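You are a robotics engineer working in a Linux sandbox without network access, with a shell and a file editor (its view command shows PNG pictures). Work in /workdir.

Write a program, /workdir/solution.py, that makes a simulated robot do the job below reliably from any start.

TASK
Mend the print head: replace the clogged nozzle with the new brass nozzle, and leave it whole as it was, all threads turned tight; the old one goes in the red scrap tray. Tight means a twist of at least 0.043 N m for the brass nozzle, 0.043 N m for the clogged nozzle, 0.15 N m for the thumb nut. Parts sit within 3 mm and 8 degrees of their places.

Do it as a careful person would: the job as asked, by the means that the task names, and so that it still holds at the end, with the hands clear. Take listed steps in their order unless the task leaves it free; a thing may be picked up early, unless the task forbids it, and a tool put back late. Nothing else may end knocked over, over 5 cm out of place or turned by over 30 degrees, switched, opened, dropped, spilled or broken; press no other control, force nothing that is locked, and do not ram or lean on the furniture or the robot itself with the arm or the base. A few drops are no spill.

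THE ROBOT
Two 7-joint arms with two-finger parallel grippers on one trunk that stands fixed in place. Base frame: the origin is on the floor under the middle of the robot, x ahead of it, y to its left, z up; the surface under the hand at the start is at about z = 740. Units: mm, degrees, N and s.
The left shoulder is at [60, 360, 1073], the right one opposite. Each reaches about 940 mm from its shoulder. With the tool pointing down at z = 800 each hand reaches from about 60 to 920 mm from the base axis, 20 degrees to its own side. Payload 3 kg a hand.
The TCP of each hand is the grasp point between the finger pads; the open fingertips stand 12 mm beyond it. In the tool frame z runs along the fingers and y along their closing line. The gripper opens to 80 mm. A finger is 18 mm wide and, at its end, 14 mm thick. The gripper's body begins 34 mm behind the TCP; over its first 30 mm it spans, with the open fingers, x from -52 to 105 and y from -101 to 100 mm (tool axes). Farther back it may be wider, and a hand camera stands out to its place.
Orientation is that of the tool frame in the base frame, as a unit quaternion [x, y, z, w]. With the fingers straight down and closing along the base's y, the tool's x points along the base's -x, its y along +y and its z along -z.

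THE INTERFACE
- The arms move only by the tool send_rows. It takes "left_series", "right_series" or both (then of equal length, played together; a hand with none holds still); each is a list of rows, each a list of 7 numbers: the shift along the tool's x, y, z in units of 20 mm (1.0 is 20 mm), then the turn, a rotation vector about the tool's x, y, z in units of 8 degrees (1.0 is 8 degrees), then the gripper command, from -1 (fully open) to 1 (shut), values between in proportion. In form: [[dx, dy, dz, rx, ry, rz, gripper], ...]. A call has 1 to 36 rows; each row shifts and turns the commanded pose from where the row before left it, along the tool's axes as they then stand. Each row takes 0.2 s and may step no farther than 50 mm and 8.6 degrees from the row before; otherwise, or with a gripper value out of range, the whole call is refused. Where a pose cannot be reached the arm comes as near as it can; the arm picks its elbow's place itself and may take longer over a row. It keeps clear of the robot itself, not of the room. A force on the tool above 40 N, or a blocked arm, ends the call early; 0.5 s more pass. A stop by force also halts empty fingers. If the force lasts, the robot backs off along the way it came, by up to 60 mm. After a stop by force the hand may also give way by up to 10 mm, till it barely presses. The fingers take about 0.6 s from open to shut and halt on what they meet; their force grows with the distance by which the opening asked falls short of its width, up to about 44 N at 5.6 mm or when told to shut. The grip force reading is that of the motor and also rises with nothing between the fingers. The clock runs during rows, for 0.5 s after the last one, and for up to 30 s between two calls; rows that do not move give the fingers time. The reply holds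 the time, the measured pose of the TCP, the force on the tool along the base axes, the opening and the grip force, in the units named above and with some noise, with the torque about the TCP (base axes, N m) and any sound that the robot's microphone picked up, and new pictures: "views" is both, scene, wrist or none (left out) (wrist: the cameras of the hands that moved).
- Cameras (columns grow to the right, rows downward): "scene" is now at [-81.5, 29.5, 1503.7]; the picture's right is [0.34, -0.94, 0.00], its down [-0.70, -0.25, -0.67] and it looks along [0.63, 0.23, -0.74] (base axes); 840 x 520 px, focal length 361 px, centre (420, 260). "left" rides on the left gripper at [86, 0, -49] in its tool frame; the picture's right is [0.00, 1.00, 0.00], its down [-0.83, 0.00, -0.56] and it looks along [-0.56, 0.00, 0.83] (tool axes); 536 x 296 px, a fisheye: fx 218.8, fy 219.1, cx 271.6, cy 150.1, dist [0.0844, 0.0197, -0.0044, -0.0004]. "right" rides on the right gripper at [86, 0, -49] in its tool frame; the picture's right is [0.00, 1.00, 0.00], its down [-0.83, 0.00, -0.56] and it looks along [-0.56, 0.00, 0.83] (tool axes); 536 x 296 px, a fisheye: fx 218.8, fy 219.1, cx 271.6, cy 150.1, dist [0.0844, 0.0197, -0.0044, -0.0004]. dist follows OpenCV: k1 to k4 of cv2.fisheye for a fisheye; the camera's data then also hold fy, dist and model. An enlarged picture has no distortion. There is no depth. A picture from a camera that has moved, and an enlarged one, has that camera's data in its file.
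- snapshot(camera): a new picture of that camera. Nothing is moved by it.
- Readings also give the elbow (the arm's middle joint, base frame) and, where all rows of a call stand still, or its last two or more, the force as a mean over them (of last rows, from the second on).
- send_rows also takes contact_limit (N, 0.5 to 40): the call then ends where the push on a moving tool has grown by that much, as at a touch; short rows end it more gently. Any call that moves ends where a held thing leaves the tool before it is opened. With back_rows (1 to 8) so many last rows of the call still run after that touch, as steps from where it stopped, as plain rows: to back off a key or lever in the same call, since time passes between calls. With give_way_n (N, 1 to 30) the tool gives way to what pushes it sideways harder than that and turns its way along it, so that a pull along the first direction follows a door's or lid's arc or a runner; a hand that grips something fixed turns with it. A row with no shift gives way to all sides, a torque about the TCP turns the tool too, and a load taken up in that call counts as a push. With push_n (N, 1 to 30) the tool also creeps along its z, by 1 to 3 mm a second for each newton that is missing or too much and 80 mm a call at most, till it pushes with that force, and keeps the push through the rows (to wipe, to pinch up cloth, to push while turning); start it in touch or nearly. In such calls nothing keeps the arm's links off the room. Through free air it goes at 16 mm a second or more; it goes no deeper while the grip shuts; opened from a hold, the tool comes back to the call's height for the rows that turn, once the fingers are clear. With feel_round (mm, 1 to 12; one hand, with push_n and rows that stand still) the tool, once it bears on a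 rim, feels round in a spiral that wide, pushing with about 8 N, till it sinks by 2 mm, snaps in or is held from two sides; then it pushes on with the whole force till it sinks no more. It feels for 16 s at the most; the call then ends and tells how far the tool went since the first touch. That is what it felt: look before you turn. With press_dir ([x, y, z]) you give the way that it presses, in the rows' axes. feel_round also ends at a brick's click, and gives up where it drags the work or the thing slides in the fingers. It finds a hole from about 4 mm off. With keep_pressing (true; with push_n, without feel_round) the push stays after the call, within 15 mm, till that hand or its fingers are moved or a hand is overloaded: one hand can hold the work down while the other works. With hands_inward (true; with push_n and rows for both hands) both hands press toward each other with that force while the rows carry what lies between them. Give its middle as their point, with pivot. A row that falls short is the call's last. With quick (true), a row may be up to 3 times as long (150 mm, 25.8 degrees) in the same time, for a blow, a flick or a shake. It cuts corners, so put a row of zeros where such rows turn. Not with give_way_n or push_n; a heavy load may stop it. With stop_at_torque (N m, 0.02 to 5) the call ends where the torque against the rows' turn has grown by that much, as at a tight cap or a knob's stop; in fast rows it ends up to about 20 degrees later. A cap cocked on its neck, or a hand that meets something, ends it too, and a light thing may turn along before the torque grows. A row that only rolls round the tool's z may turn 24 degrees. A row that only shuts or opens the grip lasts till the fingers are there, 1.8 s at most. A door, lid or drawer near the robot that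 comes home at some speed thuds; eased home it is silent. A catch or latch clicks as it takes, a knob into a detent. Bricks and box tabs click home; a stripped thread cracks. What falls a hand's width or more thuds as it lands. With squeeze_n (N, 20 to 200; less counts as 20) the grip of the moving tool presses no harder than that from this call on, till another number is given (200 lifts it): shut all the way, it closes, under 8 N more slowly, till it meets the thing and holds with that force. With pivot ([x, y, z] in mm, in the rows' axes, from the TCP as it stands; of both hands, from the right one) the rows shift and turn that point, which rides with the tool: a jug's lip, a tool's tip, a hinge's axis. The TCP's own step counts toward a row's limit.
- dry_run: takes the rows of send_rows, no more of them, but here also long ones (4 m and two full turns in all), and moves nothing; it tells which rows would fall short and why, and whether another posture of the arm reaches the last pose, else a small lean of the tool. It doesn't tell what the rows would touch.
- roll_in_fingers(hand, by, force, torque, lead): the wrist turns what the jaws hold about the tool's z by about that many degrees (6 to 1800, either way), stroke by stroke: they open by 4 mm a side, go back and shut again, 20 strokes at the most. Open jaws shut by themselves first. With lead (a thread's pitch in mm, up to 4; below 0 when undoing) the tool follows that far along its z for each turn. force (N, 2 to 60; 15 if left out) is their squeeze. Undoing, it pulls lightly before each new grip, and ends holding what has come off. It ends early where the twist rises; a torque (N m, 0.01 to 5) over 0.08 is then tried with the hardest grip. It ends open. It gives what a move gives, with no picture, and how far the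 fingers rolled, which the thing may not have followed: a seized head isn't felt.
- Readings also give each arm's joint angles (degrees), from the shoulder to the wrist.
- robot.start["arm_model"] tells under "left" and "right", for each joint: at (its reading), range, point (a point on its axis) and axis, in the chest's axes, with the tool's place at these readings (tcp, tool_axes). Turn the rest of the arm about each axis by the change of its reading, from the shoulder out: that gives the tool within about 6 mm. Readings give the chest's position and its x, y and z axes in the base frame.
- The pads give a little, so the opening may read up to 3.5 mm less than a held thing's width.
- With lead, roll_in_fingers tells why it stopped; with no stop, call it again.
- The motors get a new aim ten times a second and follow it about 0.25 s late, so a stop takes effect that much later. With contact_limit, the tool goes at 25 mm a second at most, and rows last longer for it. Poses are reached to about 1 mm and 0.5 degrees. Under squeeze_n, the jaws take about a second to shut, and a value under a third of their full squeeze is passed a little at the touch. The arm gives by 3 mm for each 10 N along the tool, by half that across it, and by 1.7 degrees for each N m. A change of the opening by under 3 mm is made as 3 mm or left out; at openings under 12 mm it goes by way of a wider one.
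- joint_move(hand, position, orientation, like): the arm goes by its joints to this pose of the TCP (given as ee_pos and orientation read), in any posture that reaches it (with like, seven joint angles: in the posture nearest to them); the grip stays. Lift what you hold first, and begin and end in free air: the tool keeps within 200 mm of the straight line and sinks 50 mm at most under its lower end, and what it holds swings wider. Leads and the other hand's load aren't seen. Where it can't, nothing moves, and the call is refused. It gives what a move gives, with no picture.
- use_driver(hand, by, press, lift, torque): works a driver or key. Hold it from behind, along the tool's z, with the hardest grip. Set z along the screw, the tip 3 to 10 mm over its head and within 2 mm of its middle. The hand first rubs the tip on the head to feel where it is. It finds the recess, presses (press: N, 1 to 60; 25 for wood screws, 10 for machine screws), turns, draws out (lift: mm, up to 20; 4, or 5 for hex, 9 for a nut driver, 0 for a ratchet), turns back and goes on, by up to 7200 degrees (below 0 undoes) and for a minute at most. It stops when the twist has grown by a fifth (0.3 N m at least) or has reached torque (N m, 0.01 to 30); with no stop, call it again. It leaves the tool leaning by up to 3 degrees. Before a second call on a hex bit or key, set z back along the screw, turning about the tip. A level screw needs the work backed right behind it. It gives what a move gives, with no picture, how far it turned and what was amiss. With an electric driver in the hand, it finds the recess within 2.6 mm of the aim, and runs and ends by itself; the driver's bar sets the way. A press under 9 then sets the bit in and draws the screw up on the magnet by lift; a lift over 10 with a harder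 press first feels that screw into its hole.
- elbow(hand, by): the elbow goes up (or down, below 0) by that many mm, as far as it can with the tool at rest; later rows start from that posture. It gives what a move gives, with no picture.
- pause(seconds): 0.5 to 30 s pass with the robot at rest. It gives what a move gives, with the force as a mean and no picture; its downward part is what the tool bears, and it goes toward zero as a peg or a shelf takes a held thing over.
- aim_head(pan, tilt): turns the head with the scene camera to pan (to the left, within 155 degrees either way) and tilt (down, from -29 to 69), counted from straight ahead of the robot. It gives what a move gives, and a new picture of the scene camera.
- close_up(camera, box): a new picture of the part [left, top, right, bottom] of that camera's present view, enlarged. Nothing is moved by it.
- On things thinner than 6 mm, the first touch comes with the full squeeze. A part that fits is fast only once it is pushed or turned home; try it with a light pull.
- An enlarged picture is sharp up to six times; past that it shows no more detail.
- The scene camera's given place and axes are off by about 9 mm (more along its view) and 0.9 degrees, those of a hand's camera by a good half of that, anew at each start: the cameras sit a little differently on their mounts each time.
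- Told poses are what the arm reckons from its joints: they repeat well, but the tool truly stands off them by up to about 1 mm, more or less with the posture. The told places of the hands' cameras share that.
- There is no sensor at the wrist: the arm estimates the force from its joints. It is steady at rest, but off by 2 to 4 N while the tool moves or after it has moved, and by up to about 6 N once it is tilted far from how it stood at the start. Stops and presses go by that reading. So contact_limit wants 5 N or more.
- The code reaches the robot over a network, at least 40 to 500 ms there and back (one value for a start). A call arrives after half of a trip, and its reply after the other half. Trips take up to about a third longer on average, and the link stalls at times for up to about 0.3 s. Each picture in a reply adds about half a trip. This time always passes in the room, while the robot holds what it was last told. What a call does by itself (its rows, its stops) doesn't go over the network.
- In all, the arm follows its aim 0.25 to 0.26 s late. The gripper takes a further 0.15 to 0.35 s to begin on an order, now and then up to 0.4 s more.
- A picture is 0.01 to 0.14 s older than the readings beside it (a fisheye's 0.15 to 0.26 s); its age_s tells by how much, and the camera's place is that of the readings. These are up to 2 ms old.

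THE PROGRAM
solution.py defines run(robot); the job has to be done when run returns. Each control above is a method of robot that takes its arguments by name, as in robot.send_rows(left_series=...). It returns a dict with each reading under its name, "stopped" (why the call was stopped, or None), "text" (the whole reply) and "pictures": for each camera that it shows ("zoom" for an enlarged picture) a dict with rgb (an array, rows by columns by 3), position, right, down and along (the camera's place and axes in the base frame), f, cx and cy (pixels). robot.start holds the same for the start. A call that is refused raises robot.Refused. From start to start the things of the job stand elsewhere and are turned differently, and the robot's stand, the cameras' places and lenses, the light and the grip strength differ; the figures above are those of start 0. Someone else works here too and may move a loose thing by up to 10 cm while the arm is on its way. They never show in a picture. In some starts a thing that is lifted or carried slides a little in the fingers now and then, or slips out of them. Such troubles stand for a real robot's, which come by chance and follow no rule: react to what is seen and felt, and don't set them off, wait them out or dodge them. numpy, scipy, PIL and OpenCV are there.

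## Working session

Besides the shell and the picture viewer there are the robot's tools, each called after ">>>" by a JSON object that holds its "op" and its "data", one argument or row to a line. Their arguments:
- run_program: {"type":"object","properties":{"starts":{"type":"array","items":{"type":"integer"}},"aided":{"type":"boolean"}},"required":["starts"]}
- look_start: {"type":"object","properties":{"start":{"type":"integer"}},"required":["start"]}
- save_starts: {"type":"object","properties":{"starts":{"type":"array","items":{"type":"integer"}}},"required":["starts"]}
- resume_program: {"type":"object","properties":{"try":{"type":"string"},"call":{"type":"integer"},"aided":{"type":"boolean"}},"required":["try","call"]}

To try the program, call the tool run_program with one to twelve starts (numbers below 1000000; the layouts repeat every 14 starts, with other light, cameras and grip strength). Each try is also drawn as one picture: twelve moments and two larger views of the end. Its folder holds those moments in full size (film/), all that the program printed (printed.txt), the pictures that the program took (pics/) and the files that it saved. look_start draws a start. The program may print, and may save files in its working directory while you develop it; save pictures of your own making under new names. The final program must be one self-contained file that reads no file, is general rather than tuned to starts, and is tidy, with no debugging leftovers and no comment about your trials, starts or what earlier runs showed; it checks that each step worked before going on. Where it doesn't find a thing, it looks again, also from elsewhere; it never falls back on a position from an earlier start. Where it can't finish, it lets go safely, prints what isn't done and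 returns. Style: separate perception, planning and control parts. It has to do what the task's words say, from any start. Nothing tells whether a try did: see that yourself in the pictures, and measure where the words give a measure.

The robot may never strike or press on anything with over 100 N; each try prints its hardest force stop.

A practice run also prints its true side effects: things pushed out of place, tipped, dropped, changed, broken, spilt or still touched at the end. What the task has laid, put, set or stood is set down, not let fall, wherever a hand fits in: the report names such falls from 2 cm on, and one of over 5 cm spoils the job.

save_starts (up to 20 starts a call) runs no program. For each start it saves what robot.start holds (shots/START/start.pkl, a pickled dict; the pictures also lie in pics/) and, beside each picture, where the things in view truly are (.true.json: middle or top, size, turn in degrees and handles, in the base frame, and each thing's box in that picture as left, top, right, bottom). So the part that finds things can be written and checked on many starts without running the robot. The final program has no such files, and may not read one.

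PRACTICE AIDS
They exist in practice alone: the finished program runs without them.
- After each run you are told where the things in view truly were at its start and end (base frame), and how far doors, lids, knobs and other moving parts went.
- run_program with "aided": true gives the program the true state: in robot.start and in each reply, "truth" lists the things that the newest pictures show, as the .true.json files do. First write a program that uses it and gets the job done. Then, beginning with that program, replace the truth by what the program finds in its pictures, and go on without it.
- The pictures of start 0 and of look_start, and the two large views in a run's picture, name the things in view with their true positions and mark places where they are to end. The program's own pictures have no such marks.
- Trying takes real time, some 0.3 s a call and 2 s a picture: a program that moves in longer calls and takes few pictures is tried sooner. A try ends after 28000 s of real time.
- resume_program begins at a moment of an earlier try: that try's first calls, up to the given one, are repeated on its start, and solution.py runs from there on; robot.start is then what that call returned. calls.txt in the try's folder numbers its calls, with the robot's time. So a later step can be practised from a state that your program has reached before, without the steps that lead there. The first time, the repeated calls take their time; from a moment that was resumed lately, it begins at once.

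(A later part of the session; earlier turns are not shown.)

```bash
cd /workdir && cat src/c_plan.py
```

```text
# ======================================================================================================================
# PLANNING: what the arms can reach, what they must keep clear of, and which poses to choose
# ======================================================================================================================

HOVER = 32.0


def pointing(position, camera_side, lean=0.0):
    """A tool pose: fingers down and the camera toward an azimuth, then the fingers swung that way by lean."""
    return shift(*position) @ turn(z=camera_side) @ turn(x=180) @ turn(y=lean)


def between(first, last, share):
    position = (1 - share) * at(first) + share * at(last)
    return put_at(first @ turn(*share * turn_of(inv(first) @ last)), position)


class Chain:
    """The kinematics of one arm. Joint angles come in rows of seven."""
    STRETCHED = 42.0    # the least bend of the elbow to work with
    SEEDS = np.array([(20, 35, 0, 95, j5, 55, j7) for j5 in (0, -100, 100) for j7 in (-150, -45, 60)], float)

    def __init__(self, start, side):
        model, chest, tool = start["arm_model"][side], np.eye(4), np.eye(4)
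        chest[:3] = np.c_[np.transpose(start["chest axes"]), start["chest position"]]
        tool[:3] = np.c_[Rotation.from_matrix(np.transpose(model["tool_axes"])).as_matrix(), model["tcp"]]
        self.zero, (self.low, self.high) = np.array(model["at"]), np.transpose(model["range"])
        self.points, self.axes = moved(chest, model["point"]), np.array(model["axis"]) @ chest[:3, :3].T
        self.tool, self.shoulder = chest @ tool, self.points[0]
        self.wrist = moved(inv(self.tool), self.points[4])
        self.reach = length(self.forward(np.array([(0, 0, 0, self.STRETCHED, 0, 0, 0)]))[1][0, 4] - self.shoulder)

    def may_reach(self, pose):
        """A quick test: whether the wrist, which circles the tool's axis, can be near enough to the shoulder."""
        shoulder = moved(inv(pose), self.shoulder)
        return np.hypot(length(shoulder[:2]) - length(self.wrist[:2]), shoulder[2] - self.wrist[2]) < self.reach

    def forward(self, joints):
        """The tool's poses, and a point and the direction of each joint's axis."""
        poses, points, axes = np.tile(np.eye(4), (len(joints), 1, 1)), [], []
        for point, axis, angles in zip(self.points, self.axes, (joints - self.zero).T):
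            points.append(poses[:, :3] @ np.r_[point, 1])
            axes.append(poses[:, :3, :3] @ axis)
            step = np.tile(np.eye(4), (len(joints), 1, 1))
            step[:, :3, :3] = Rotation.from_rotvec(angles[:, None] * axis, degrees=True).as_matrix()
            step[:, :3, 3] = point - step[:, :3, :3] @ point
            poses = poses @ step
        return poses @ self.tool, np.stack(points, axis=1), np.stack(axes, axis=1)

    def solve(self, goals, joints, steps=36, margin=8):
        """Joint angles for each goal from the given ones, with the elbow up; and which goals they reach."""
        goals, joints = np.array(goals), np.array(joints, float)
        for step in range(steps):
            poses, points, axes = self.forward(joints)
            twist = Rotation.from_matrix(goals[:, :3, :3] @ poses[:, :3, :3].transpose(0, 2, 1)).as_rotvec()
            errors = np.c_[goals[:, :3, 3] - poses[:, :3, 3], 200 * twist]
            slopes = np.concatenate([np.cross(axes, poses[:, None, :3, 3] - points), 200 * axes], axis=2)
            back = slopes @ inv(slopes.transpose(0, 2, 1) @ slopes + 100 * np.eye(6))
            pull = -joints * (0.05, 0, 0.3, 0, 0.03, 0, 0) * (step < steps - 8)
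            pull -= np.einsum("nij,nkj,nk->ni", back, slopes, pull)
            change = np.degrees(np.einsum("nij,nj->ni", back, errors)) + pull
            change *= np.minimum(1, 20 / np.abs(change).max(axis=1, keepdims=True).clip(1e-9))
            joints = np.clip(joints + change, self.low + margin, self.high - margin)
        return joints, (np.linalg.norm(errors, axis=1) < 1) & (joints[:, 3] > self.STRETCHED)

    def strain(self, joints):
        """How near to its limits, to full stretch and to a straight wrist each posture is."""
        limits = ((2 * joints - self.low - self.high) / (self.high - self.low)) ** 8
        stretch, straight = np.maximum(65 - joints[:, 3], 0) / 15, np.maximum(30 - joints[:, 5], 0) / 12
        return limits.sum(axis=1) + (joints[:, 2] / 40) ** 2 + stretch ** 2 + straight ** 2 + (joints[:, 4] / 160) ** 2

    def postures(self, goals, present):
        """The best joint angles for each goal, and their cost, which is infinite where none reach it."""
        seeds = np.vstack([present, self.SEEDS])
        joints, reached = self.solve(np.repeat(goals, len(seeds), axis=0), np.tile(seeds, (len(goals), 1)))
        costs = np.where(reached, self.strain(joints) + np.abs(joints - present).max(axis=1) / 200, np.inf)
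        best = np.arange(len(goals)) * len(seeds) + costs.reshape(len(goals), -1).argmin(axis=1)
        return joints[best], costs[best]

    def links(self, joints):
        """Balls (x, y, z, radius) round the wrist and the forearm in each posture."""
        points = self.forward(joints)[1]
        forearm = [points[:, 4] + share * (points[:, 3] - points[:, 4]) for share in (0, 0.25, 0.5, 0.75, 1)]
        return np.pad(np.stack(forearm, axis=1), ((0, 0), (0, 0), (0, 1)), constant_values=80)


def balls_on(xs, ys, zs, spacing, radius):
    """Balls (x, y, z, radius) on the faces of a box."""
    spans = [np.linspace(*span, 2 + int(abs(span[1] - span[0]) / spacing)) for span in (xs, ys, zs)]
    points = box(*spans)
    points = points[np.any((points == points.min(axis=0)) | (points == points.max(axis=0)), axis=1)]
    return np.c_[points, np.full(len(points), radius)]


HAND_BALLS = np.vstack([balls_on((-22, 22), (-101, 101), (-34, -50), 9, 6), balls_on((-32, 32), (-101, 101), (-50, -105), 12, 6),
                        balls_on((-53, -28), (-18, 18), (-50, -88), 9, 6), balls_on((28, 108), (-15, 15), (-46, -80), 10, 6),
                        [(x, y, z, 58) for z in (-130, -170, -210, -250) for x, y in ((0, 0), (25, 25), (25, -25))]])


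@lru_cache(maxsize=128)
def tool_balls(opening):
    """Balls on the hand, in the tool's frame; their radii are the margins to keep."""
    levels = (((0, 14), (-6, FINGERTIP)), ((7, 20), (-18, -6)), ((12, 28), (-34, -18)))
    return np.vstack([HAND_BALLS, *(balls_on((-9, 9), side * (opening / 2 + np.array(ys)), zs, 7, 2)
                                    for side in (-1, 1) for ys, zs in levels)])


def carried(pose, balls):
    return np.c_[moved(pose, balls[:, :3]), balls[:, 3]]


class Room:
    """What is known of the table and the things on it."""

    def __init__(self, table):
        self.table = table
        self.places = {}            # the pose of each thing that is not in a hand and not lost
        self.map = None

    def seat(self, kind):
        return self.places[HEAD] @ kind.seat

    def is_on_head(self, kind):
        return kind in self.places and length(moved(inv(self.seat(kind)), moved(self.places[kind], kind.middle))[:2]) < 10 \
            and self.places[kind][2, 3] > self.table + 60

    def is_about(self, point):
        """Whether a point is on the part of the table where the job's things may be."""
        x, y, _ = moved(inv(self.places[HEAD]), point)
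        return abs(x) < 480 and -430 < y < 230 and self.map.read(self.map.top, point) > 0

    def floor_at(self, point):
        """The height of what a thing rests on at a point: the table, or the tray's floor."""
        return self.table + TRAY_FLOOR * self.is_in_tray(point)

    def is_in_tray(self, point):
        return TRAY in self.places and bool(np.all(np.abs(moved(inv(self.places[TRAY]), point)[:2]) < (56, 41)))

    def solids(self, without=()):
        return [(pose @ frame, np.array(spans, float)) for kind, pose in self.places.items() if kind not in without
                for frame, *spans in kind.solids]

    def pieces(self, without=()):
        return [moved(pose, box(*spans)) for pose, spans in self.solids(without)]

    def gaps(self, balls, without=()):
        """The gap between each ball and the nearest thing."""
        gaps = np.full(len(balls), np.inf)
        for pose, spans in self.solids(without):
            outside = np.abs(moved(inv(pose), balls[:, :3]) - spans.mean(axis=1)) - np.ptp(spans, axis=1) / 2
            gaps = np.minimum(gaps, np.linalg.norm(np.maximum(outside, 0), axis=1) - balls[:, 3])
        return gaps

    def clearance(self, balls, without=()):
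        """The least gap between balls and things; below zero where they overlap, or where one sinks into the table."""
        return min(self.gaps(balls, without).min(), -1 if self.is_sunk(balls) else np.inf)

    def is_sunk(self, balls):
        return np.min(balls[:, 2] - balls[:, 3]) < self.table - 3

    def space(self, points):
        """How far the bare table reaches round the spot under each point."""
        balls = np.c_[points[:, :2], np.tile((self.table + 3, 0), (len(points), 1))]
        return np.minimum(self.gaps(balls), self.map.read(self.map.bare, points))


@dataclass
class Option:
    """A tool pose to go down to from straight above."""
    cost: float
    pose: np.ndarray
    opening: float
    rise: float = HOVER
    joints: np.ndarray = None
    target: np.ndarray = None       # where the held thing is to be

    @property
    def hover(self):
        return shift(z=self.rise) @ self.pose


def choose(room, chain, present, options, without=(), suits=lambda option: True):
    """The cheapest option that suits and that the arm reaches with the hand clear of things all the way down, or None."""
    def clear_ones():
        for option in sorted(options, key=lambda option: option.cost):
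            if chain.may_reach(option.pose) and all(
                    room.clearance(carried(shift(z=rise) @ option.pose, tool_balls(round(option.opening))), without) > 0
                    for rise in (0, option.rise, option.rise / 2)) and suits(option):
                yield option

    candidates = clear_ones()
    for _ in range(8):
        group = list(itertools.islice(candidates, 24))
        if not group:
            break
        joints, costs = chain.postures([option.pose for option in group], present)
        upper, reached = chain.solve([option.hover for option in group], joints, steps=10)
        clear = [room.clearance(links) > 0 for links in chain.links(joints)]
        costs = np.where(reached & clear, costs + [option.cost for option in group], np.inf)
        best = costs.argmin()
        if np.isfinite(costs[best]):
            return replace(group[best], cost=costs[best], joints=upper[best])
    return None


def route(room, chain, start, present, goal, joints, balls):
    """Tool poses that lead from start to goal clear of things: up, across by the joints, and down. Or None."""
    def gap(pose):
        return room.clearance(carried(pose, balls))

    allowed = min(0, gap(start), gap(goal)) - 0.5
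    for height, back in ((-np.inf, 0), *itertools.product((170, 215, 300), (0,)), (215, 120), (320, 150)):
        ends = [put_at(pose, np.r_[at(pose)[:2] - back * heading(azimuth(at(pose) - chain.shoulder))[:2],
                                   max(pose[2, 3], room.table + height)]) for pose in (start, goal)]
        (first, last), reached = chain.solve(ends, [present, joints], steps=8, margin=0)
        if not reached.all() and height > 0:
            continue
        shares = np.linspace(0, 1, 2 + int(max(np.abs(last - first).max() / 5, length(at(ends[1]) - at(ends[0])) / 22)))
        postures = first + shares[:, None] * (last - first)
        poses = chain.forward(postures)[0]
        across = [pose @ between(inv(poses[0]) @ ends[0], inv(poses[-1]) @ ends[1], share) for pose, share in zip(poses, shares)]
        climbs = [shift(z=end[2, 3] - pose[2, 3]) @ pose for pose, end in zip((start, goal), ends)]
        legs = [between(a, b, share) for a, b in ((start, climbs[0]), (climbs[0], ends[0]), (ends[1], climbs[1]), (climbs[1], goal))
                for share in np.linspace(0, 1, 2 + int(length(at(a) - at(b)) / 15))]
        lowest = min(start[2, 3], goal[2, 3], room.table + 70) - 3
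        if (all(gap(pose) > allowed for pose in legs) and all(gap(pose) > allowed + 4 * (2 < k < len(across) - 3) and pose[2, 3] > lowest
                                                            for k, pose in enumerate(across))
                and all(room.clearance(links) > -10 for links in chain.links(postures))):
            return [climbs[0], *across, climbs[1], goal]
    return None


def stands(pose):
    return angle_between(pose[:3, 2], UP) < 25


def lies(pose):
    return abs(angle_between(pose[:3, 2], UP) - 90) < 35


def above_floor(room, pose):
    """The tool pose, raised if need be so that its fingertips stay clear of what is under them."""
    lowest = moved(pose, box((-9, 9), (0,), (FINGERTIP,)))[:, 2].min()
    return shift(z=max(0.0, room.floor_at(at(pose)) + 1.6 - lowest)) @ pose


def top_grips(room, kind, pose, leans=(0,)):
    """Grips on a thing that stands, across its axis; on the duct, across its length too."""
    sides = azimuth(pose[:3, 0]) + np.array((0, 180) if kind is DUCT else range(0, 360, 45 if kind is NUT else 15))
    height = kind.grip - kind.thread * (pose[2, 3] < room.table + 60)
    pad = moved(pose, (0, 0, height - 7) if stands(pose) else kind.middle)
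    return [Option(abs(lean) / 10, above_floor(room, pointing(pad, side, lean) @ shift(z=-7)), 2 * kind.radius + 12)
            for side in sides for lean in leans]


def side_grips(room, kind, pose, skews, leans):
    """Grips on a thing that lies. With no skew, the jaws close across it and the camera is on the side of its top."""
    options, size = [], np.ptp(kind.corners[:, 2])
    for skew, lean in itertools.product(skews, leans):
        slant = abs((skew + 90) % 180 - 90)
        lengthwise = slant > 60
        pad = moved(pose, (0, 0, size / 2) if lengthwise else kind.middle)
        width = 2 * kind.radius + (size - 2 * kind.radius) * min(1.0, slant / 60)
        cost = abs(lean + 10) / 15 + (2 + (90 - slant) / 10 if lengthwise else slant / 10)
        grip = above_floor(room, pointing(pad, azimuth(pose[:3, 2]) + skew, lean) @ shift(z=-4))
        options += [Option(cost + extra, grip, width + play) for play, extra in ((14, 0), (7, 1))]
    return options


def mounting_grips(room, kind, pose):
    """Grips from which the thing can go straight onto its seat."""
    if kind in (NEW_NOZZLE, OLD_NOZZLE):
        return side_grips(room, kind, pose, (0,), (-10, -5, 0, -17, -24)) if lies(pose) else []
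    return top_grips(room, kind, pose) if stands(pose) else []


def any_grips(room, kind, pose):
    """All grips on a thing, also those where one finger of the wide open hand sweeps it out of a tight place."""
    leans = (0, 10, -10, 20, -20, 30, 40)
    grips = side_grips(room, kind, pose, range(0, 360, 10), leans) if lies(pose) else top_grips(room, kind, pose, leans)
    grips += [Option(grip.cost + 5, grip.pose @ shift(y=side * (80 - grip.opening) / 2), 80) for grip in grips for side in (-1, 1)]
    if kind in (NUT, SOCK, DUCT) and not stands(pose):
        for grip in grips:
            grip.cost += min(cost for cost, _ in attitudes(kind, inv(grip.pose) @ pose, (-20, 45)))
    return grips


def attitudes(kind, held, leans=range(-25, 81, 5)):
    """(cost, attitude) for the ways to set a held thing down: a nozzle as flat as can be, the rest as upright."""
    poses = [pointing((0, 0, 0), 0, lean) @ held for lean in leans]
    tilts = [angle_between(pose[:3, 2], UP) for pose in poses]
    if kind in (NEW_NOZZLE, OLD_NOZZLE):
        return [(abs(tilt - 90) / 30 + abs(lean) / 60, pose) for tilt, lean, pose in zip(tilts, leans, poses)]
    upright = [(0.0, np.eye(4))] if tilts[np.argmin(np.abs(leans))] < 15 else []
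    return upright or [(tilt / 4, pose) for tilt, pose in zip(tilts, poses)]


def seatings(room, kind, held):
    """Tool poses that bring a held thing to its seat, or to the start of its thread."""
    seat = room.seat(kind) @ shift(z=kind.thread)
    return [Option(0, seat @ turn(z=spin) @ inv(held), 2 * kind.radius + 8, kind.entry - kind.thread + 12,
                   target=seat @ turn(z=spin)) for spin in ((0,) if kind is DUCT else range(0, 360, 10))]


def resting(room, kind, pose, spot):
    """The pose moved so that the thing's middle is over the spot and its lowest point on what is under it."""
    pose = shift(*spot - moved(pose, kind.middle)) @ pose
    return shift(z=room.floor_at(spot) - moved(pose, kind.corners)[:, 2].min()) @ pose


def placings(room, kind, held, spots):
    """Tool poses that set a held thing down at one of the (cost, spot)s; a nozzle best with its tip toward the robot."""
    options, head = [], room.places[HEAD]
    for (extra, attitude), yaw in itertools.product(attitudes(kind, held), range(0, 360, 30)):
        target = resting(room, kind, turn(z=yaw) @ attitude, at(head))
        tool = target @ inv(held)
        if room.is_sunk(carried(tool, HAND_BALLS)):
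            continue
        extra += angle_between((target[:3, 2] if kind is NEW_NOZZLE else tool[:3, 0]), head[:3, 1]) / 150
        for cost, spot in spots:
            step = shift(*np.r_[spot[:2], room.floor_at(spot)] - at(head))
            options.append(Option(cost + extra, above_floor(room, step @ tool), 2 * kind.radius + 12, target=step @ target))
    return options


def tray_placings(room, kind, held):
    spots = [(np.hypot(x, y) / 25, moved(room.places[TRAY], (x, y, 0))) for x in (-24, 0, 24) for y in (-12, 0, 12)]
    return placings(room, kind, held, spots)


def table_placings(room, kind, held, shoulder):
    """Placings on bare table, best in front of the print head and within easy reach of the given shoulder."""
    grid = box(range(-340, 341, 20), range(-160, 221, 20), (0,))
    points = moved(room.places[HEAD], grid)
    space = room.space(points)
    costs = (np.hypot(grid[:, 0], grid[:, 1] - 60) / 100 + np.maximum(0, 70 - space) / 20 + (grid[:, 1] < 0)
             + np.maximum(0, np.linalg.norm((points - shoulder)[:, :2], axis=1) - 620) / 40)
    spots = [(costs[k], points[k]) for k in np.argsort(costs) if space[k] > 40 and not room.is_in_tray(points[k])][:50]
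    options = placings(room, kind, held, spots)
    if kind is DUCT and options:
        space = room.space(np.vstack([moved(option.target, kind.corners[::9]) for option in options]))
        options = list(itertools.compress(options, space.reshape(len(options), -1).min(axis=1) > 14))
    return options


LOOKOUTS = (((0, 60, 285), 90), ((40, -10, 215), 0), ((-40, -10, 215), 180), ((200, 50, 230), 90), ((-200, 50, 230), 90))


def lookouts(room, chain, position, camera_side):
    """Tool poses near one of LOOKOUTS, which are places and camera sides in the print head's frame."""
    head = room.places[HEAD]
    point = moved(head, position)
    homeward = heading(azimuth(chain.shoulder - point))
    return [Option(abs(swing) / 10 + back / 20, pointing(point + back * homeward, azimuth(head[:3, 0]) + camera_side + swing), 80, 0)
            for swing in (0, 20, -20) for back in (0, 40, 90, 150, 220)]


def parking(chain, pan):
    """A tool pose near the arm's shoulder, out of the way of the scene camera at that pan."""
    outward = np.sign(chain.shoulder[1])
    swing = outward * np.clip(1.8 * (outward * pan - 15), 0, 90)
    return pointing(chain.shoulder + 270 * heading(swing) + 27 * UP, swing + 180)


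def effort(room, chain, present):
    """How hard it is for an arm to reach the nut and the nozzle from above, and the bore from the side."""
    sideways = inv(pointing((0, 0, 10.5), 0, -10)) @ NEW_NOZZLE.rests[0][0]
    tasks = [top_grips(room, kind, room.seat(kind)) for kind in (NUT, OLD_NOZZLE)] + [seatings(room, NEW_NOZZLE, sideways)]
    options = [choose(room, chain, present, task, (NUT, DUCT, SOCK, OLD_NOZZLE)) for task in tasks]
    return sum(option.cost if option else 100 for option in options)
```

```bash
cd /workdir && cat src/d_ctrl.py
```

```text
# ======================================================================================================================
# CONTROL: one arm with its gripper and camera
# ======================================================================================================================

class Setback(Exception):
    """A step has not worked. The job takes stock and tries it again."""


class Hand:
    STRIDE, SWING = 30.0, 7.0       # the longest row in free air
    TOUCH = 6.0                     # N, what counts as a touch

    def __init__(self, robot, side, room):
        self.robot, self.side, self.room = robot, side, room
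        self.chain = Chain(robot.start, side)
        self.read(robot.start)
        self.lens = robot.start["pictures"][side]
        self.camera = inv(self.pose) @ camera_pose(self.lens)
        self.order = self.opening           # the opening asked for
        self.mount = None                   # the camera's error, once it is known
        self.load = self.held = None        # what the hand holds, and that thing's pose in the tool's frame

    def read(self, reply):
        self.pose = shift(*reply[f"{self.side}_ee_pos"])
        self.pose[:3, :3] = Rotation.from_quat(reply[f"{self.side}_orientation"]).as_matrix()
        self.joints = np.array(reply[f"{self.side}_joint angles"], float)
        self.opening = reply[f"{self.side}_gripper_width"]

    def send(self, steps, **options):
        """Play steps, which are poses in the tool's frame. Returns the last reply."""
        rows = [[*(at(step) / 20).tolist(), *(turn_of(step) / 8).tolist(), float(np.clip(1 - self.order / 40, -1, 1))]
                for step in steps]
        for first in range(0, len(rows), 36):
            reply = self.robot.send_rows(**{f"{self.side}_series": rows[first:first + 36]}, **options)
            self.read(reply)
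            if self.load and self.opening < 2:
                kind, self.load = self.load, None
                raise Setback(f"the {kind.name} has slipped out of the fingers")
            if reply["stopped"]:
                break
        return reply

    def steps(self, poses, stride):
        steps = []
        for first, last in zip([self.pose, *poses], poses):
            count = max(length(at(last) - at(first)) / stride, length(turn_of(inv(first) @ last)) / self.SWING)
            stations = [between(first, last, share) for share in np.linspace(0, 1, 2 + int(count))]
            steps += [inv(a) @ b for a, b in zip(stations, stations[1:]) if not is_near(a, b, 0.02, 0.01)]
        return steps or [np.eye(4)]

    def follow(self, poses, stride=STRIDE):
        """Go through poses in free air."""
        stopped = self.send(self.steps(poses, stride))["stopped"]
        if stopped:
            raise Setback(f"the {self.side} arm was stopped: {stopped}")

    def settle(self, goal, within=0.7):
        """Get exactly to a pose nearby. The joints overshoot small steps, so these are made short."""
        for _ in range(4):
            if is_near(self.pose, goal, within, 0.3):
                return
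            self.follow([between(self.pose, goal, 0.65) if is_near(self.pose, goal, 2, 1) else goal], 10)
        if not is_near(self.pose, goal, 2.5, 1.5):
            raise Setback(f"the {self.side} arm has not reached its pose")

    def choose(self, options, without=(), **wishes):
        return choose(self.room, self.chain, self.joints, options, without, **wishes)

    def travel(self, option):
        """Go to the pose above an option, clear of things, and open the empty hand as the option needs."""
        balls = tool_balls(max(option.opening, self.opening))
        if self.load:
            corners = moved(self.held, self.load.corners[::3])
            balls = np.vstack([tool_balls(self.opening), np.c_[corners, np.full(len(corners), 4)]])
        else:
            self.order = option.opening
        poses = route(self.room, self.chain, self.pose, self.joints, option.hover, option.joints, balls)
        if poses:
            self.follow(poses)
        if not poses or not is_near(self.pose, option.hover, 10, 3):
            self.swing_over(option)
        self.settle(option.hover, 1.0)
        self.send([np.eye(4)] * 2)

    def swing_over(self, option):
        """Change the arm's posture by its joints, high above the things and drawn back from them."""
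        def aloft(pose):
            outward = at(pose) - self.chain.shoulder
            place = self.chain.shoulder + min(length(outward[:2]), 480) * heading(azimuth(outward))
            return put_at(pose, np.r_[place[:2], self.room.table + 300])

        def climbed(pose):
            return shift(z=max(0, self.room.table + 170 - pose[2, 3])) @ pose

        self.follow([climbed(self.pose), aloft(self.pose)])
        goal = aloft(option.hover)
        like = self.chain.solve([goal], [option.joints])[0][0]
        self.read(self.robot.joint_move(hand=self.side, position=at(goal).tolist(), like=like.tolist(),
                                        orientation=Rotation.from_matrix(goal[:3, :3]).as_quat().tolist()))
        self.follow([climbed(option.hover), option.hover])

    def rise(self, height, stride=6):
        self.follow([shift(z=height) @ self.pose], stride)

    def lower(self, goal, slack, stride=4):
        """Go to a pose below, slowly at the end, or as far as a touch allows. Returns the height left to go.

        The force reading jumps as the arm starts to move, so a touch more than slack above the goal is felt for twice."""
        touched = np.inf
        for _ in range(8):
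            left = self.pose[2, 3] - goal[2, 3]
            station, pace = (shift(z=5) @ goal, stride) if left > 6.5 else (goal, 1.2)
            stopped = self.send(self.steps([station], pace), contact_limit=self.TOUCH)["stopped"]
            left = self.pose[2, 3] - goal[2, 3]
            if stopped and (left < slack or left > touched - 1.5) or not stopped and station is goal:
                break
            touched = left if stopped else np.inf
        return left

    def push(self, force, **options):
        """Press straight down for a moment, then ease off."""
        down = (self.pose[:3, :3].T @ -UP).tolist()
        self.send([np.eye(4)] * 8, push_n=force, press_dir=down, **options)
        self.send([np.eye(4)] * 6, push_n=1, press_dir=down)

    def open(self, opening):
        self.order, self.load = opening, None
        self.send([np.eye(4)])

    def close(self, kind, pose):
        """Shut the jaws on a thing that is at the given pose."""
        self.order = 0
        self.send([np.eye(4)], squeeze_n=kind.squeeze)
        if self.opening < 2:
            raise Setback(f"the jaws have missed the {kind.name}")
        self.take(kind, pose)

    def take(self, kind, pose):
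        held = inv(self.pose) @ pose
        self.load, self.held = kind, shift(y=-moved(held, kind.middle)[1]) @ held
        self.room.places.pop(kind, None)

    def screw(self, way, **options):
        """Turn what is between the jaws along its thread, in (1) or out (-1), until that stops. Returns why it did."""
        self.load, place = None, at(self.pose) if way < 0 else options.pop("place")
        for _ in range(8):
            reply = self.robot.roll_in_fingers(hand=self.side, by=1800 * way, lead=PITCH * way, force=20, **options)
            self.read(reply)
            self.order = 0 if reply[f"{self.side}_grip_force"] > 3 else self.opening
            if reply["stopped"]:
                return reply["stopped"]
            self.settle(pointing((*place[:2], self.pose[2, 3] if way < 0 else place[2]), azimuth(self.pose[:3, 0])), 0.6)
        return "it turns without end"

    def look(self, point, zoom):
        box = zoom_box(self.lens, moved(inv(self.pose @ self.camera), point), zoom)
        picture = self.robot.close_up(camera=self.side, box=box)["pictures"]["zoom"]
        return View(picture, self.pose, self.opening, np.zeros(6) if self.mount is None else self.mount)

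    def look_at(self, kind, point):
        """A view of a point, enlarged to suit the thing that is expected there."""
        distance = length(point - at(self.pose @ self.camera))
        return self.look(point, float(np.clip(2.5 * distance / (90 + 1.9 * kind.radius), 1.5, 6)))

    def check_load(self):
        """See how the held thing sits in the fingers. Returns whether it is known well enough to be fitted."""
        view = self.look_at(self.load, moved(self.pose @ self.held, self.load.middle))
        self.held, firm = in_hand(view, self.load, self.held)
        return firm
```

```bash
cd /workdir && cat src/e_job.py
```

```text
# ======================================================================================================================
# THE JOB
# ======================================================================================================================

ATTEMPTS = 6
PARTS = (NUT, DUCT, SOCK, OLD_NOZZLE)


class Job:
    def __init__(self, robot):
        self.robot, self.room = robot, Room(TABLE_HEIGHT)
        self.hands = [Hand(robot, side, self.room) for side in ("left", "right")]       # the one that mends comes first
        self.busy = None                                                                # the one that is out at the table
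        self.pan, self.tilt = robot.start["head pan, tilt"]

    def steps(self):
        return [("find the print head", self.find_head), ("measure the print head", self.measure_head),
                ("find the tray and the brass nozzle", self.find_things),
                *((f"take off the {kind.name}", partial(self.take_off, kind)) for kind in PARTS),
                *((f"fit the {kind.name}", partial(self.put_on, kind)) for kind in (NEW_NOZZLE, SOCK, DUCT, NUT)),
                ("check the clogged nozzle in the tray", self.check_tray)]

    def run(self):
        steps = self.steps()
        while steps and self.insist(steps[0][1]):
            steps.pop(0)
        self.insist(self.withdraw)
        print("Not done: " + "; ".join(name for name, _ in steps) if steps else "The print head is mended.")

    def insist(self, step):
        for attempt in range(ATTEMPTS):
            try:
                if attempt:
                    self.back_off()
                step()
                return True
            except (Setback, self.robot.Refused) as setback:
                print(f"Setback: {setback}")
        return False

    def back_off(self):
        hand = self.busy
        if hand and not hand.load and hand.order < 20:
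            hand.open(max(hand.opening + 12, 26))
        if hand and hand.pose[2, 3] < self.room.table + 200:
            hand.rise(35)

    def use(self, hand):
        """Make this hand the one at the table."""
        if self.busy not in (None, hand):
            self.park(self.busy)
        self.busy = hand
        if hand.mount is None:
            self.calibrate(hand)
        return hand

    def go(self, hand, options):
        option = hand.choose(options)
        if option:
            hand.travel(option)
        return option is not None

    def park(self, hand):
        self.go(hand, [Option(0, parking(hand.chain, self.pan), 80, 0)])

    def withdraw(self):
        if self.busy and self.busy.load:
            self.put_aside(self.busy)
        if self.busy:
            self.park(self.busy)

    # ---- finding things ----

    def find_head(self):
        for pan in self.pan + np.array((0, -35, 35, -70, 70)):
            self.pan = float(np.clip(pan, -120, 120))
            for hand in self.hands:
                self.park(hand)
            picture = self.robot.aim_head(pan=self.pan, tilt=self.tilt)["pictures"]["scene"]
            wide, level = View(picture), self.room.table + HEAD.middle[2]
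            for pixel in blobs(wide, HEAD, level, wide.hidden())[:3]:
                box = zoom_box(picture, moved(inv(wide.eye), wide.on_level(pixel, level)), 3.5)
                hits = search(View(self.robot.close_up(camera="scene", box=box)["pictures"]["zoom"]), HEAD, self.room.table, tries=2)
                if hits and hits[0][0] > 0.3:
                    self.set_head(hits[0][1])
                    self.find_leaflet(wide)
                    self.hands.sort(key=lambda hand: effort(self.room, hand.chain, hand.joints))
                    return
        raise Setback("the print head is not to be seen")

    def set_head(self, pose):
        self.room.table = pose[2, 3]
        self.room.places[HEAD] = shift(*at(pose)) @ turn(z=azimuth(pose[:3, 0]))
        self.room.places.update({kind: self.room.seat(kind) for kind in PARTS})

    def find_leaflet(self, view):
        """Where the leaflet stands. Until it is seen, all the space behind the print head is kept clear of."""
        room, head = self.room, self.room.places[HEAD]
        guess = room.places.setdefault(LEAFLET, head @ shift(y=-100) @ turn(z=-90))
        hits = search(view, LEAFLET, room.table, lambda point: length(point - at(head)) < 550)
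        quality, pose = best([refine(view, LEAFLET, guess, reach=25), *hits])
        if quality > SURE:
            room.places[LEAFLET] = pose

    def calibrate(self, hand):
        for lookout in LOOKOUTS:
            if self.go(hand, lookouts(self.room, hand.chain, *lookout)):
                self.pad_view = hand.look(at(hand.pose), 2)
                mount, quality = calibrate_on_pads(self.pad_view)
                if quality > 0.6:
                    hand.mount = mount
                    return
        raise Setback(f"the {hand.side} camera does not make out its fingers")

    def measure_head(self):
        """Look at the print head from above, then from all round, which also gives the camera's mount exactly."""
        hand, room = self.use(self.hands[0]), self.room
        self.go(hand, lookouts(room, hand.chain, *LOOKOUTS[0]))
        hits = search(hand.look(moved(room.places[HEAD], (0, 0, 70)), 3), HEAD, room.table, tries=2)
        if not hits or hits[0][0] < 0.25:
            raise Setback("the hand's camera does not make out the print head")
        self.set_head(hits[0][1])
        self.look_over(hand)
        views = [hand.look(moved(room.seat(DUCT), DUCT.middle), 2.6)
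                 for side in (170, 80, -10, -100) if self.go(hand, lookouts(room, hand.chain, (0, 0, 170), side))]
        mount, head, nut_yaw, quality = calibrate_on_head(self.pad_view, views, hand.mount, room.places[HEAD])
        if len(views) < 2 or quality < 0.5:
            raise Setback("the views of the print head do not agree")
        hand.mount = mount
        self.set_head(head)
        room.places[NUT] = room.seat(NUT) @ turn(z=nut_yaw)

    def look_over(self, hand):
        """See from the front where the table is bare, and where the leaflet and the holder stand."""
        room = self.room
        self.go(hand, lookouts(room, hand.chain, *LOOKOUTS[0]))
        view = hand.look(moved(room.places[HEAD], (0, 0, 55)), 1.5)
        room.map = TableMap(view, room.places[HEAD])
        self.find_leaflet(view)
        hits = search(view, HOLDER, room.table, room.is_about, room.pieces([HOLDER]))
        if hits and hits[0][0] > SURE:
            room.places[HOLDER] = hits[0][1]

    def find_things(self):
        for kind in (TRAY, NEW_NOZZLE):
            self.find(kind)

    def scan(self, hand, kind, point, zoom):
        """Whether a thing is on the table in a view round a point. Each likely spot gets a closer look."""
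        room = self.room
        others = room.pieces([kind, TRAY] if kind is not NUT else [kind])
        view, level = hand.look(point, zoom), room.table + moved(kind.rests[0][0], kind.middle)[2]
        spots = [view.on_level(pixel, level) for pixel in blobs(view, kind, level, view.hidden(others))[:40]]
        for spot in [spot for spot in spots if room.is_about(spot)][:3]:
            hits = search(hand.look_at(kind, spot), kind, room.floor_at(spot), lambda p: length(p - spot) < 15 + kind.radius, others, 2)
            if hits and hits[0][0] > SURE:
                room.places[kind] = hits[0][1]
                return True
        return False

    def find(self, kind):
        """Look for a thing from one place after another."""
        hand, room = self.busy, self.room
        room.places.pop(kind, None)
        for lookout in LOOKOUTS:
            if not self.go(hand, lookouts(room, hand.chain, *lookout)):
                continue
            middle = moved(room.places[HEAD], (lookout[0][0], 0, 0))
            tiles = [(middle + 55 * UP, 1.5)] + [(middle + x * room.places[HEAD][:3, 0], 2.2) for x in (-230, 230)]
            if any(self.scan(hand, kind, *tile) for tile in tiles) or self.is_back_on_seat(hand, kind):
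                return
        raise Setback(f"the {kind.name} is not to be seen")

    def is_back_on_seat(self, hand, kind):
        if kind.seat is None:
            return False
        height, quality = self.height_on_seat(hand, kind)
        if quality > 0.6:
            self.room.places[kind] = self.room.seat(kind) @ shift(z=height)
        return quality > 0.6

    def height_on_seat(self, hand, kind):
        seat = self.room.seat(kind)
        return on_seat(hand.look_at(kind, moved(seat, kind.middle)), kind, seat)

    def locate(self, hand, kind):
        """Look again at a thing on the table, and for it if it is no longer there."""
        if kind not in self.room.places:
            return self.find(kind)
        room, pose = self.room, self.room.places[kind]
        middle, others = moved(pose, kind.middle), room.pieces([kind, TRAY])
        view = hand.look_at(kind, middle)
        hits = [refine(view, kind, pose, others=others, reach=4)]
        if hits[0][0] < 0.7:
            hits += search(view, kind, room.floor_at(middle), room.is_about, others, 2)
        quality, pose = best(hits)
        if quality > SURE:
            room.places[kind] = pose
        else:
            self.find(kind)

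    # ---- handling things ----

    def approach(self, hand, plan, look):
        """Hover over the option that plan() gives, and look() and plan anew until that stays. None if there is none."""
        option = plan()
        for _ in range(5):
            if option is None:
                return None
            hand.travel(option)
            look()
            option = plan()
            if option and is_near(hand.pose, option.hover, 6, 8) and (hand.load or abs(option.opening - hand.order) < 3):
                hand.settle(option.hover)
                return option
        raise Setback("the thing keeps changing its place")

    def pick(self, hand, kind, grips):
        """Take a thing from the table with one of the given grips. Returns whether the hand has such a grip."""
        def plan():
            return None if self.room.is_on_head(kind) else hand.choose(grips(self.room, kind, self.room.places[kind]), [kind])

        option = plan() and self.approach(self.use(hand), plan, partial(self.locate, hand, kind))
        if option is None:
            return False
        left = hand.lower(option.pose, 2)
        if left > 3.5:
            raise Setback(f"the hand meets something on its way down to the {kind.name}")
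        if left > 0.8:
            hand.rise(0.5)
        hand.close(kind, self.room.places[kind])
        hand.rise(HOVER)
        return True

    def pick_anyhow(self, kind, hands):
        for hand in hands:
            if self.pick(hand, kind, any_grips):
                return hand
        raise Setback(f"no hand can get at the {kind.name}")

    def set_down(self, hand, plan, look=lambda: None):
        """Set the held thing down where plan() says. Returns whether there is such a place."""
        kind = hand.load
        option = self.approach(hand, plan, lambda: (hand.check_load(), look()))
        if option is None:
            return False
        if hand.lower(shift(z=-1.5) @ option.pose, 4) > 14:
            raise Setback(f"something is in the way of the {kind.name}")
        self.room.places[kind] = hand.pose @ hand.held
        hand.open(min(80, max(option.opening, hand.opening + 10)))
        hand.rise(HOVER)
        return True

    def put_aside(self, hand, taker=None):
        """Set the held thing on the table; if a taker is named, best so that this hand gets a good grip on it there."""
        room, kind = self.room, hand.load

        def suits(option):
            return taker.choose(mounting_grips(room, kind, option.target)) is not None

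        def plan():
            options = table_placings(room, kind, hand.held, (taker or hand).chain.shoulder)
            return taker and hand.choose(options, suits=suits) or hand.choose(options)

        if not self.set_down(hand, plan):
            raise Setback(f"there is no room for the {kind.name}")

    def take_off(self, kind):
        """Take a part off the print head and put it away."""
        room = self.room
        if not self.busy.load and kind not in room.places:
            self.find(kind)
        if room.is_on_head(kind):
            self.pull_off(self.use(self.hands[0]), kind)
        if kind is OLD_NOZZLE:
            self.scrap()
        elif self.busy.load:
            self.put_aside(self.busy)

    def reach_seat(self, hand, kind):
        """Bring the open hand down round a part on the print head."""
        pose = self.room.places[kind]
        option = hand.choose(top_grips(self.room, kind, shift(z=self.room.seat(kind)[2, 3] - pose[2, 3]) @ pose), PARTS + (NEW_NOZZLE,))
        if option is None:
            raise Setback(f"the {kind.name} is out of reach")
        hand.travel(option)
        hand.settle(option.hover)
        if hand.lower(option.pose, 1.5) > 2.5:
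            raise Setback(f"the hand meets something on its way down to the {kind.name}")
        hand.settle(option.pose)

    def pull_off(self, hand, kind):
        self.reach_seat(hand, kind)
        grip = inv(hand.pose) @ self.room.seat(kind)
        if kind.thread:
            stopped = hand.screw(-1)
            if hand.order > 0 or "come off" not in stopped:
                raise Setback(f"the {kind.name} has not come off: {stopped}")
            hand.close(kind, hand.pose @ grip)
        else:
            hand.close(kind, self.room.seat(kind))
        hand.rise(kind.entry + 12, 3)
        hand.check_load()

    def scrap(self):
        """Lay the clogged nozzle in the tray; by way of the table and the other hand if this one does not reach."""
        room = self.room
        for _ in range(3):
            if not self.busy.load:
                if room.is_in_tray(moved(room.places[OLD_NOZZLE], OLD_NOZZLE.middle)):
                    return
                self.pick_anyhow(OLD_NOZZLE, sorted(self.hands, key=lambda hand: length(at(room.places[TRAY]) - hand.chain.shoulder)))
            hand = self.busy
            if not self.set_down(hand, lambda: hand.choose(tray_placings(room, OLD_NOZZLE, hand.held)), partial(self.locate, hand, TRAY)):
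                self.put_aside(hand, self.hands[1 - self.hands.index(hand)])
            self.locate(hand, OLD_NOZZLE)
        raise Setback("the clogged nozzle does not get to the tray")

    def put_on(self, kind):
        """Bring a part to its seat and make it fast."""
        room, hand = self.room, self.hands[0]
        if not self.busy.load and kind not in room.places:
            self.find(kind)
        for _ in range(4):
            if room.is_on_head(kind):
                break
            if (hand.load or not self.busy.load and self.pick(hand, kind, mounting_grips)) and self.seat(hand, kind):
                break
            carrier = self.busy if self.busy.load else self.pick_anyhow(kind, self.hands)
            self.put_aside(carrier, hand)
            self.locate(carrier, kind)
        else:
            raise Setback(f"the {kind.name} does not come to lie in a way that lets it be fitted")
        self.fasten(self.use(hand), kind)

    def seat(self, hand, kind):
        """Lower the held part onto its seat or its thread. Returns whether it is held in a way that allows that."""
        if not hand.check_load():
            return False
        option = self.approach(hand, lambda: hand.choose(seatings(self.room, kind, hand.held), PARTS + (NEW_NOZZLE,)), hand.check_load)
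        if option is None:
            return False
        hand.settle(shift(z=kind.entry - kind.thread + 3) @ option.pose, 0.4)
        if hand.lower(shift(z=-1) @ option.pose, 3, 2) > 4.5:
            hand.push(8, feel_round=4)
        if hand.pose[2, 3] > option.pose[2, 3] + 3.5:
            raise Setback(f"the {kind.name} does not go onto its seat")
        if angle_between(hand.pose[:3, 2], -UP) > 5:
            hand.open(option.opening)
            self.room.places[kind] = option.target
            hand.rise(HOVER)
        return True

    def fasten(self, hand, kind):
        if not hand.load:
            self.reach_seat(hand, kind)
        if kind.thread:
            self.room.places[kind] = self.room.seat(kind)
            stopped = hand.screw(1, place=moved(self.room.seat(kind), (0, 0, kind.grip)), torque=kind.torque)
            if "rose to the torque" not in stopped:
                raise Setback(f"the {kind.name} has not come tight: {stopped}")
        else:
            if not hand.load:
                hand.close(kind, self.room.places[kind])
            hand.push(25 if kind is SOCK else 8)
            self.room.places[kind] = self.room.seat(kind)
        hand.open(max(hand.opening, 2 * kind.radius + 12))
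        hand.rise(HOVER)
        height, quality = self.height_on_seat(hand, kind)
        if quality < SURE:
            del self.room.places[kind]
        if quality < SURE or height > 1.5:
            raise Setback(f"the {kind.name} is not down on its seat")

    def check_tray(self):
        room = self.room
        if not self.busy.load:
            self.go(self.busy, lookouts(room, self.busy.chain, moved(inv(room.places[HEAD]), at(room.places[TRAY])) + (0, -20, 215), 90))
            for kind in (TRAY, OLD_NOZZLE):
                self.locate(self.busy, kind)
        self.scrap()


def run(robot):
    Job(robot).run()
```

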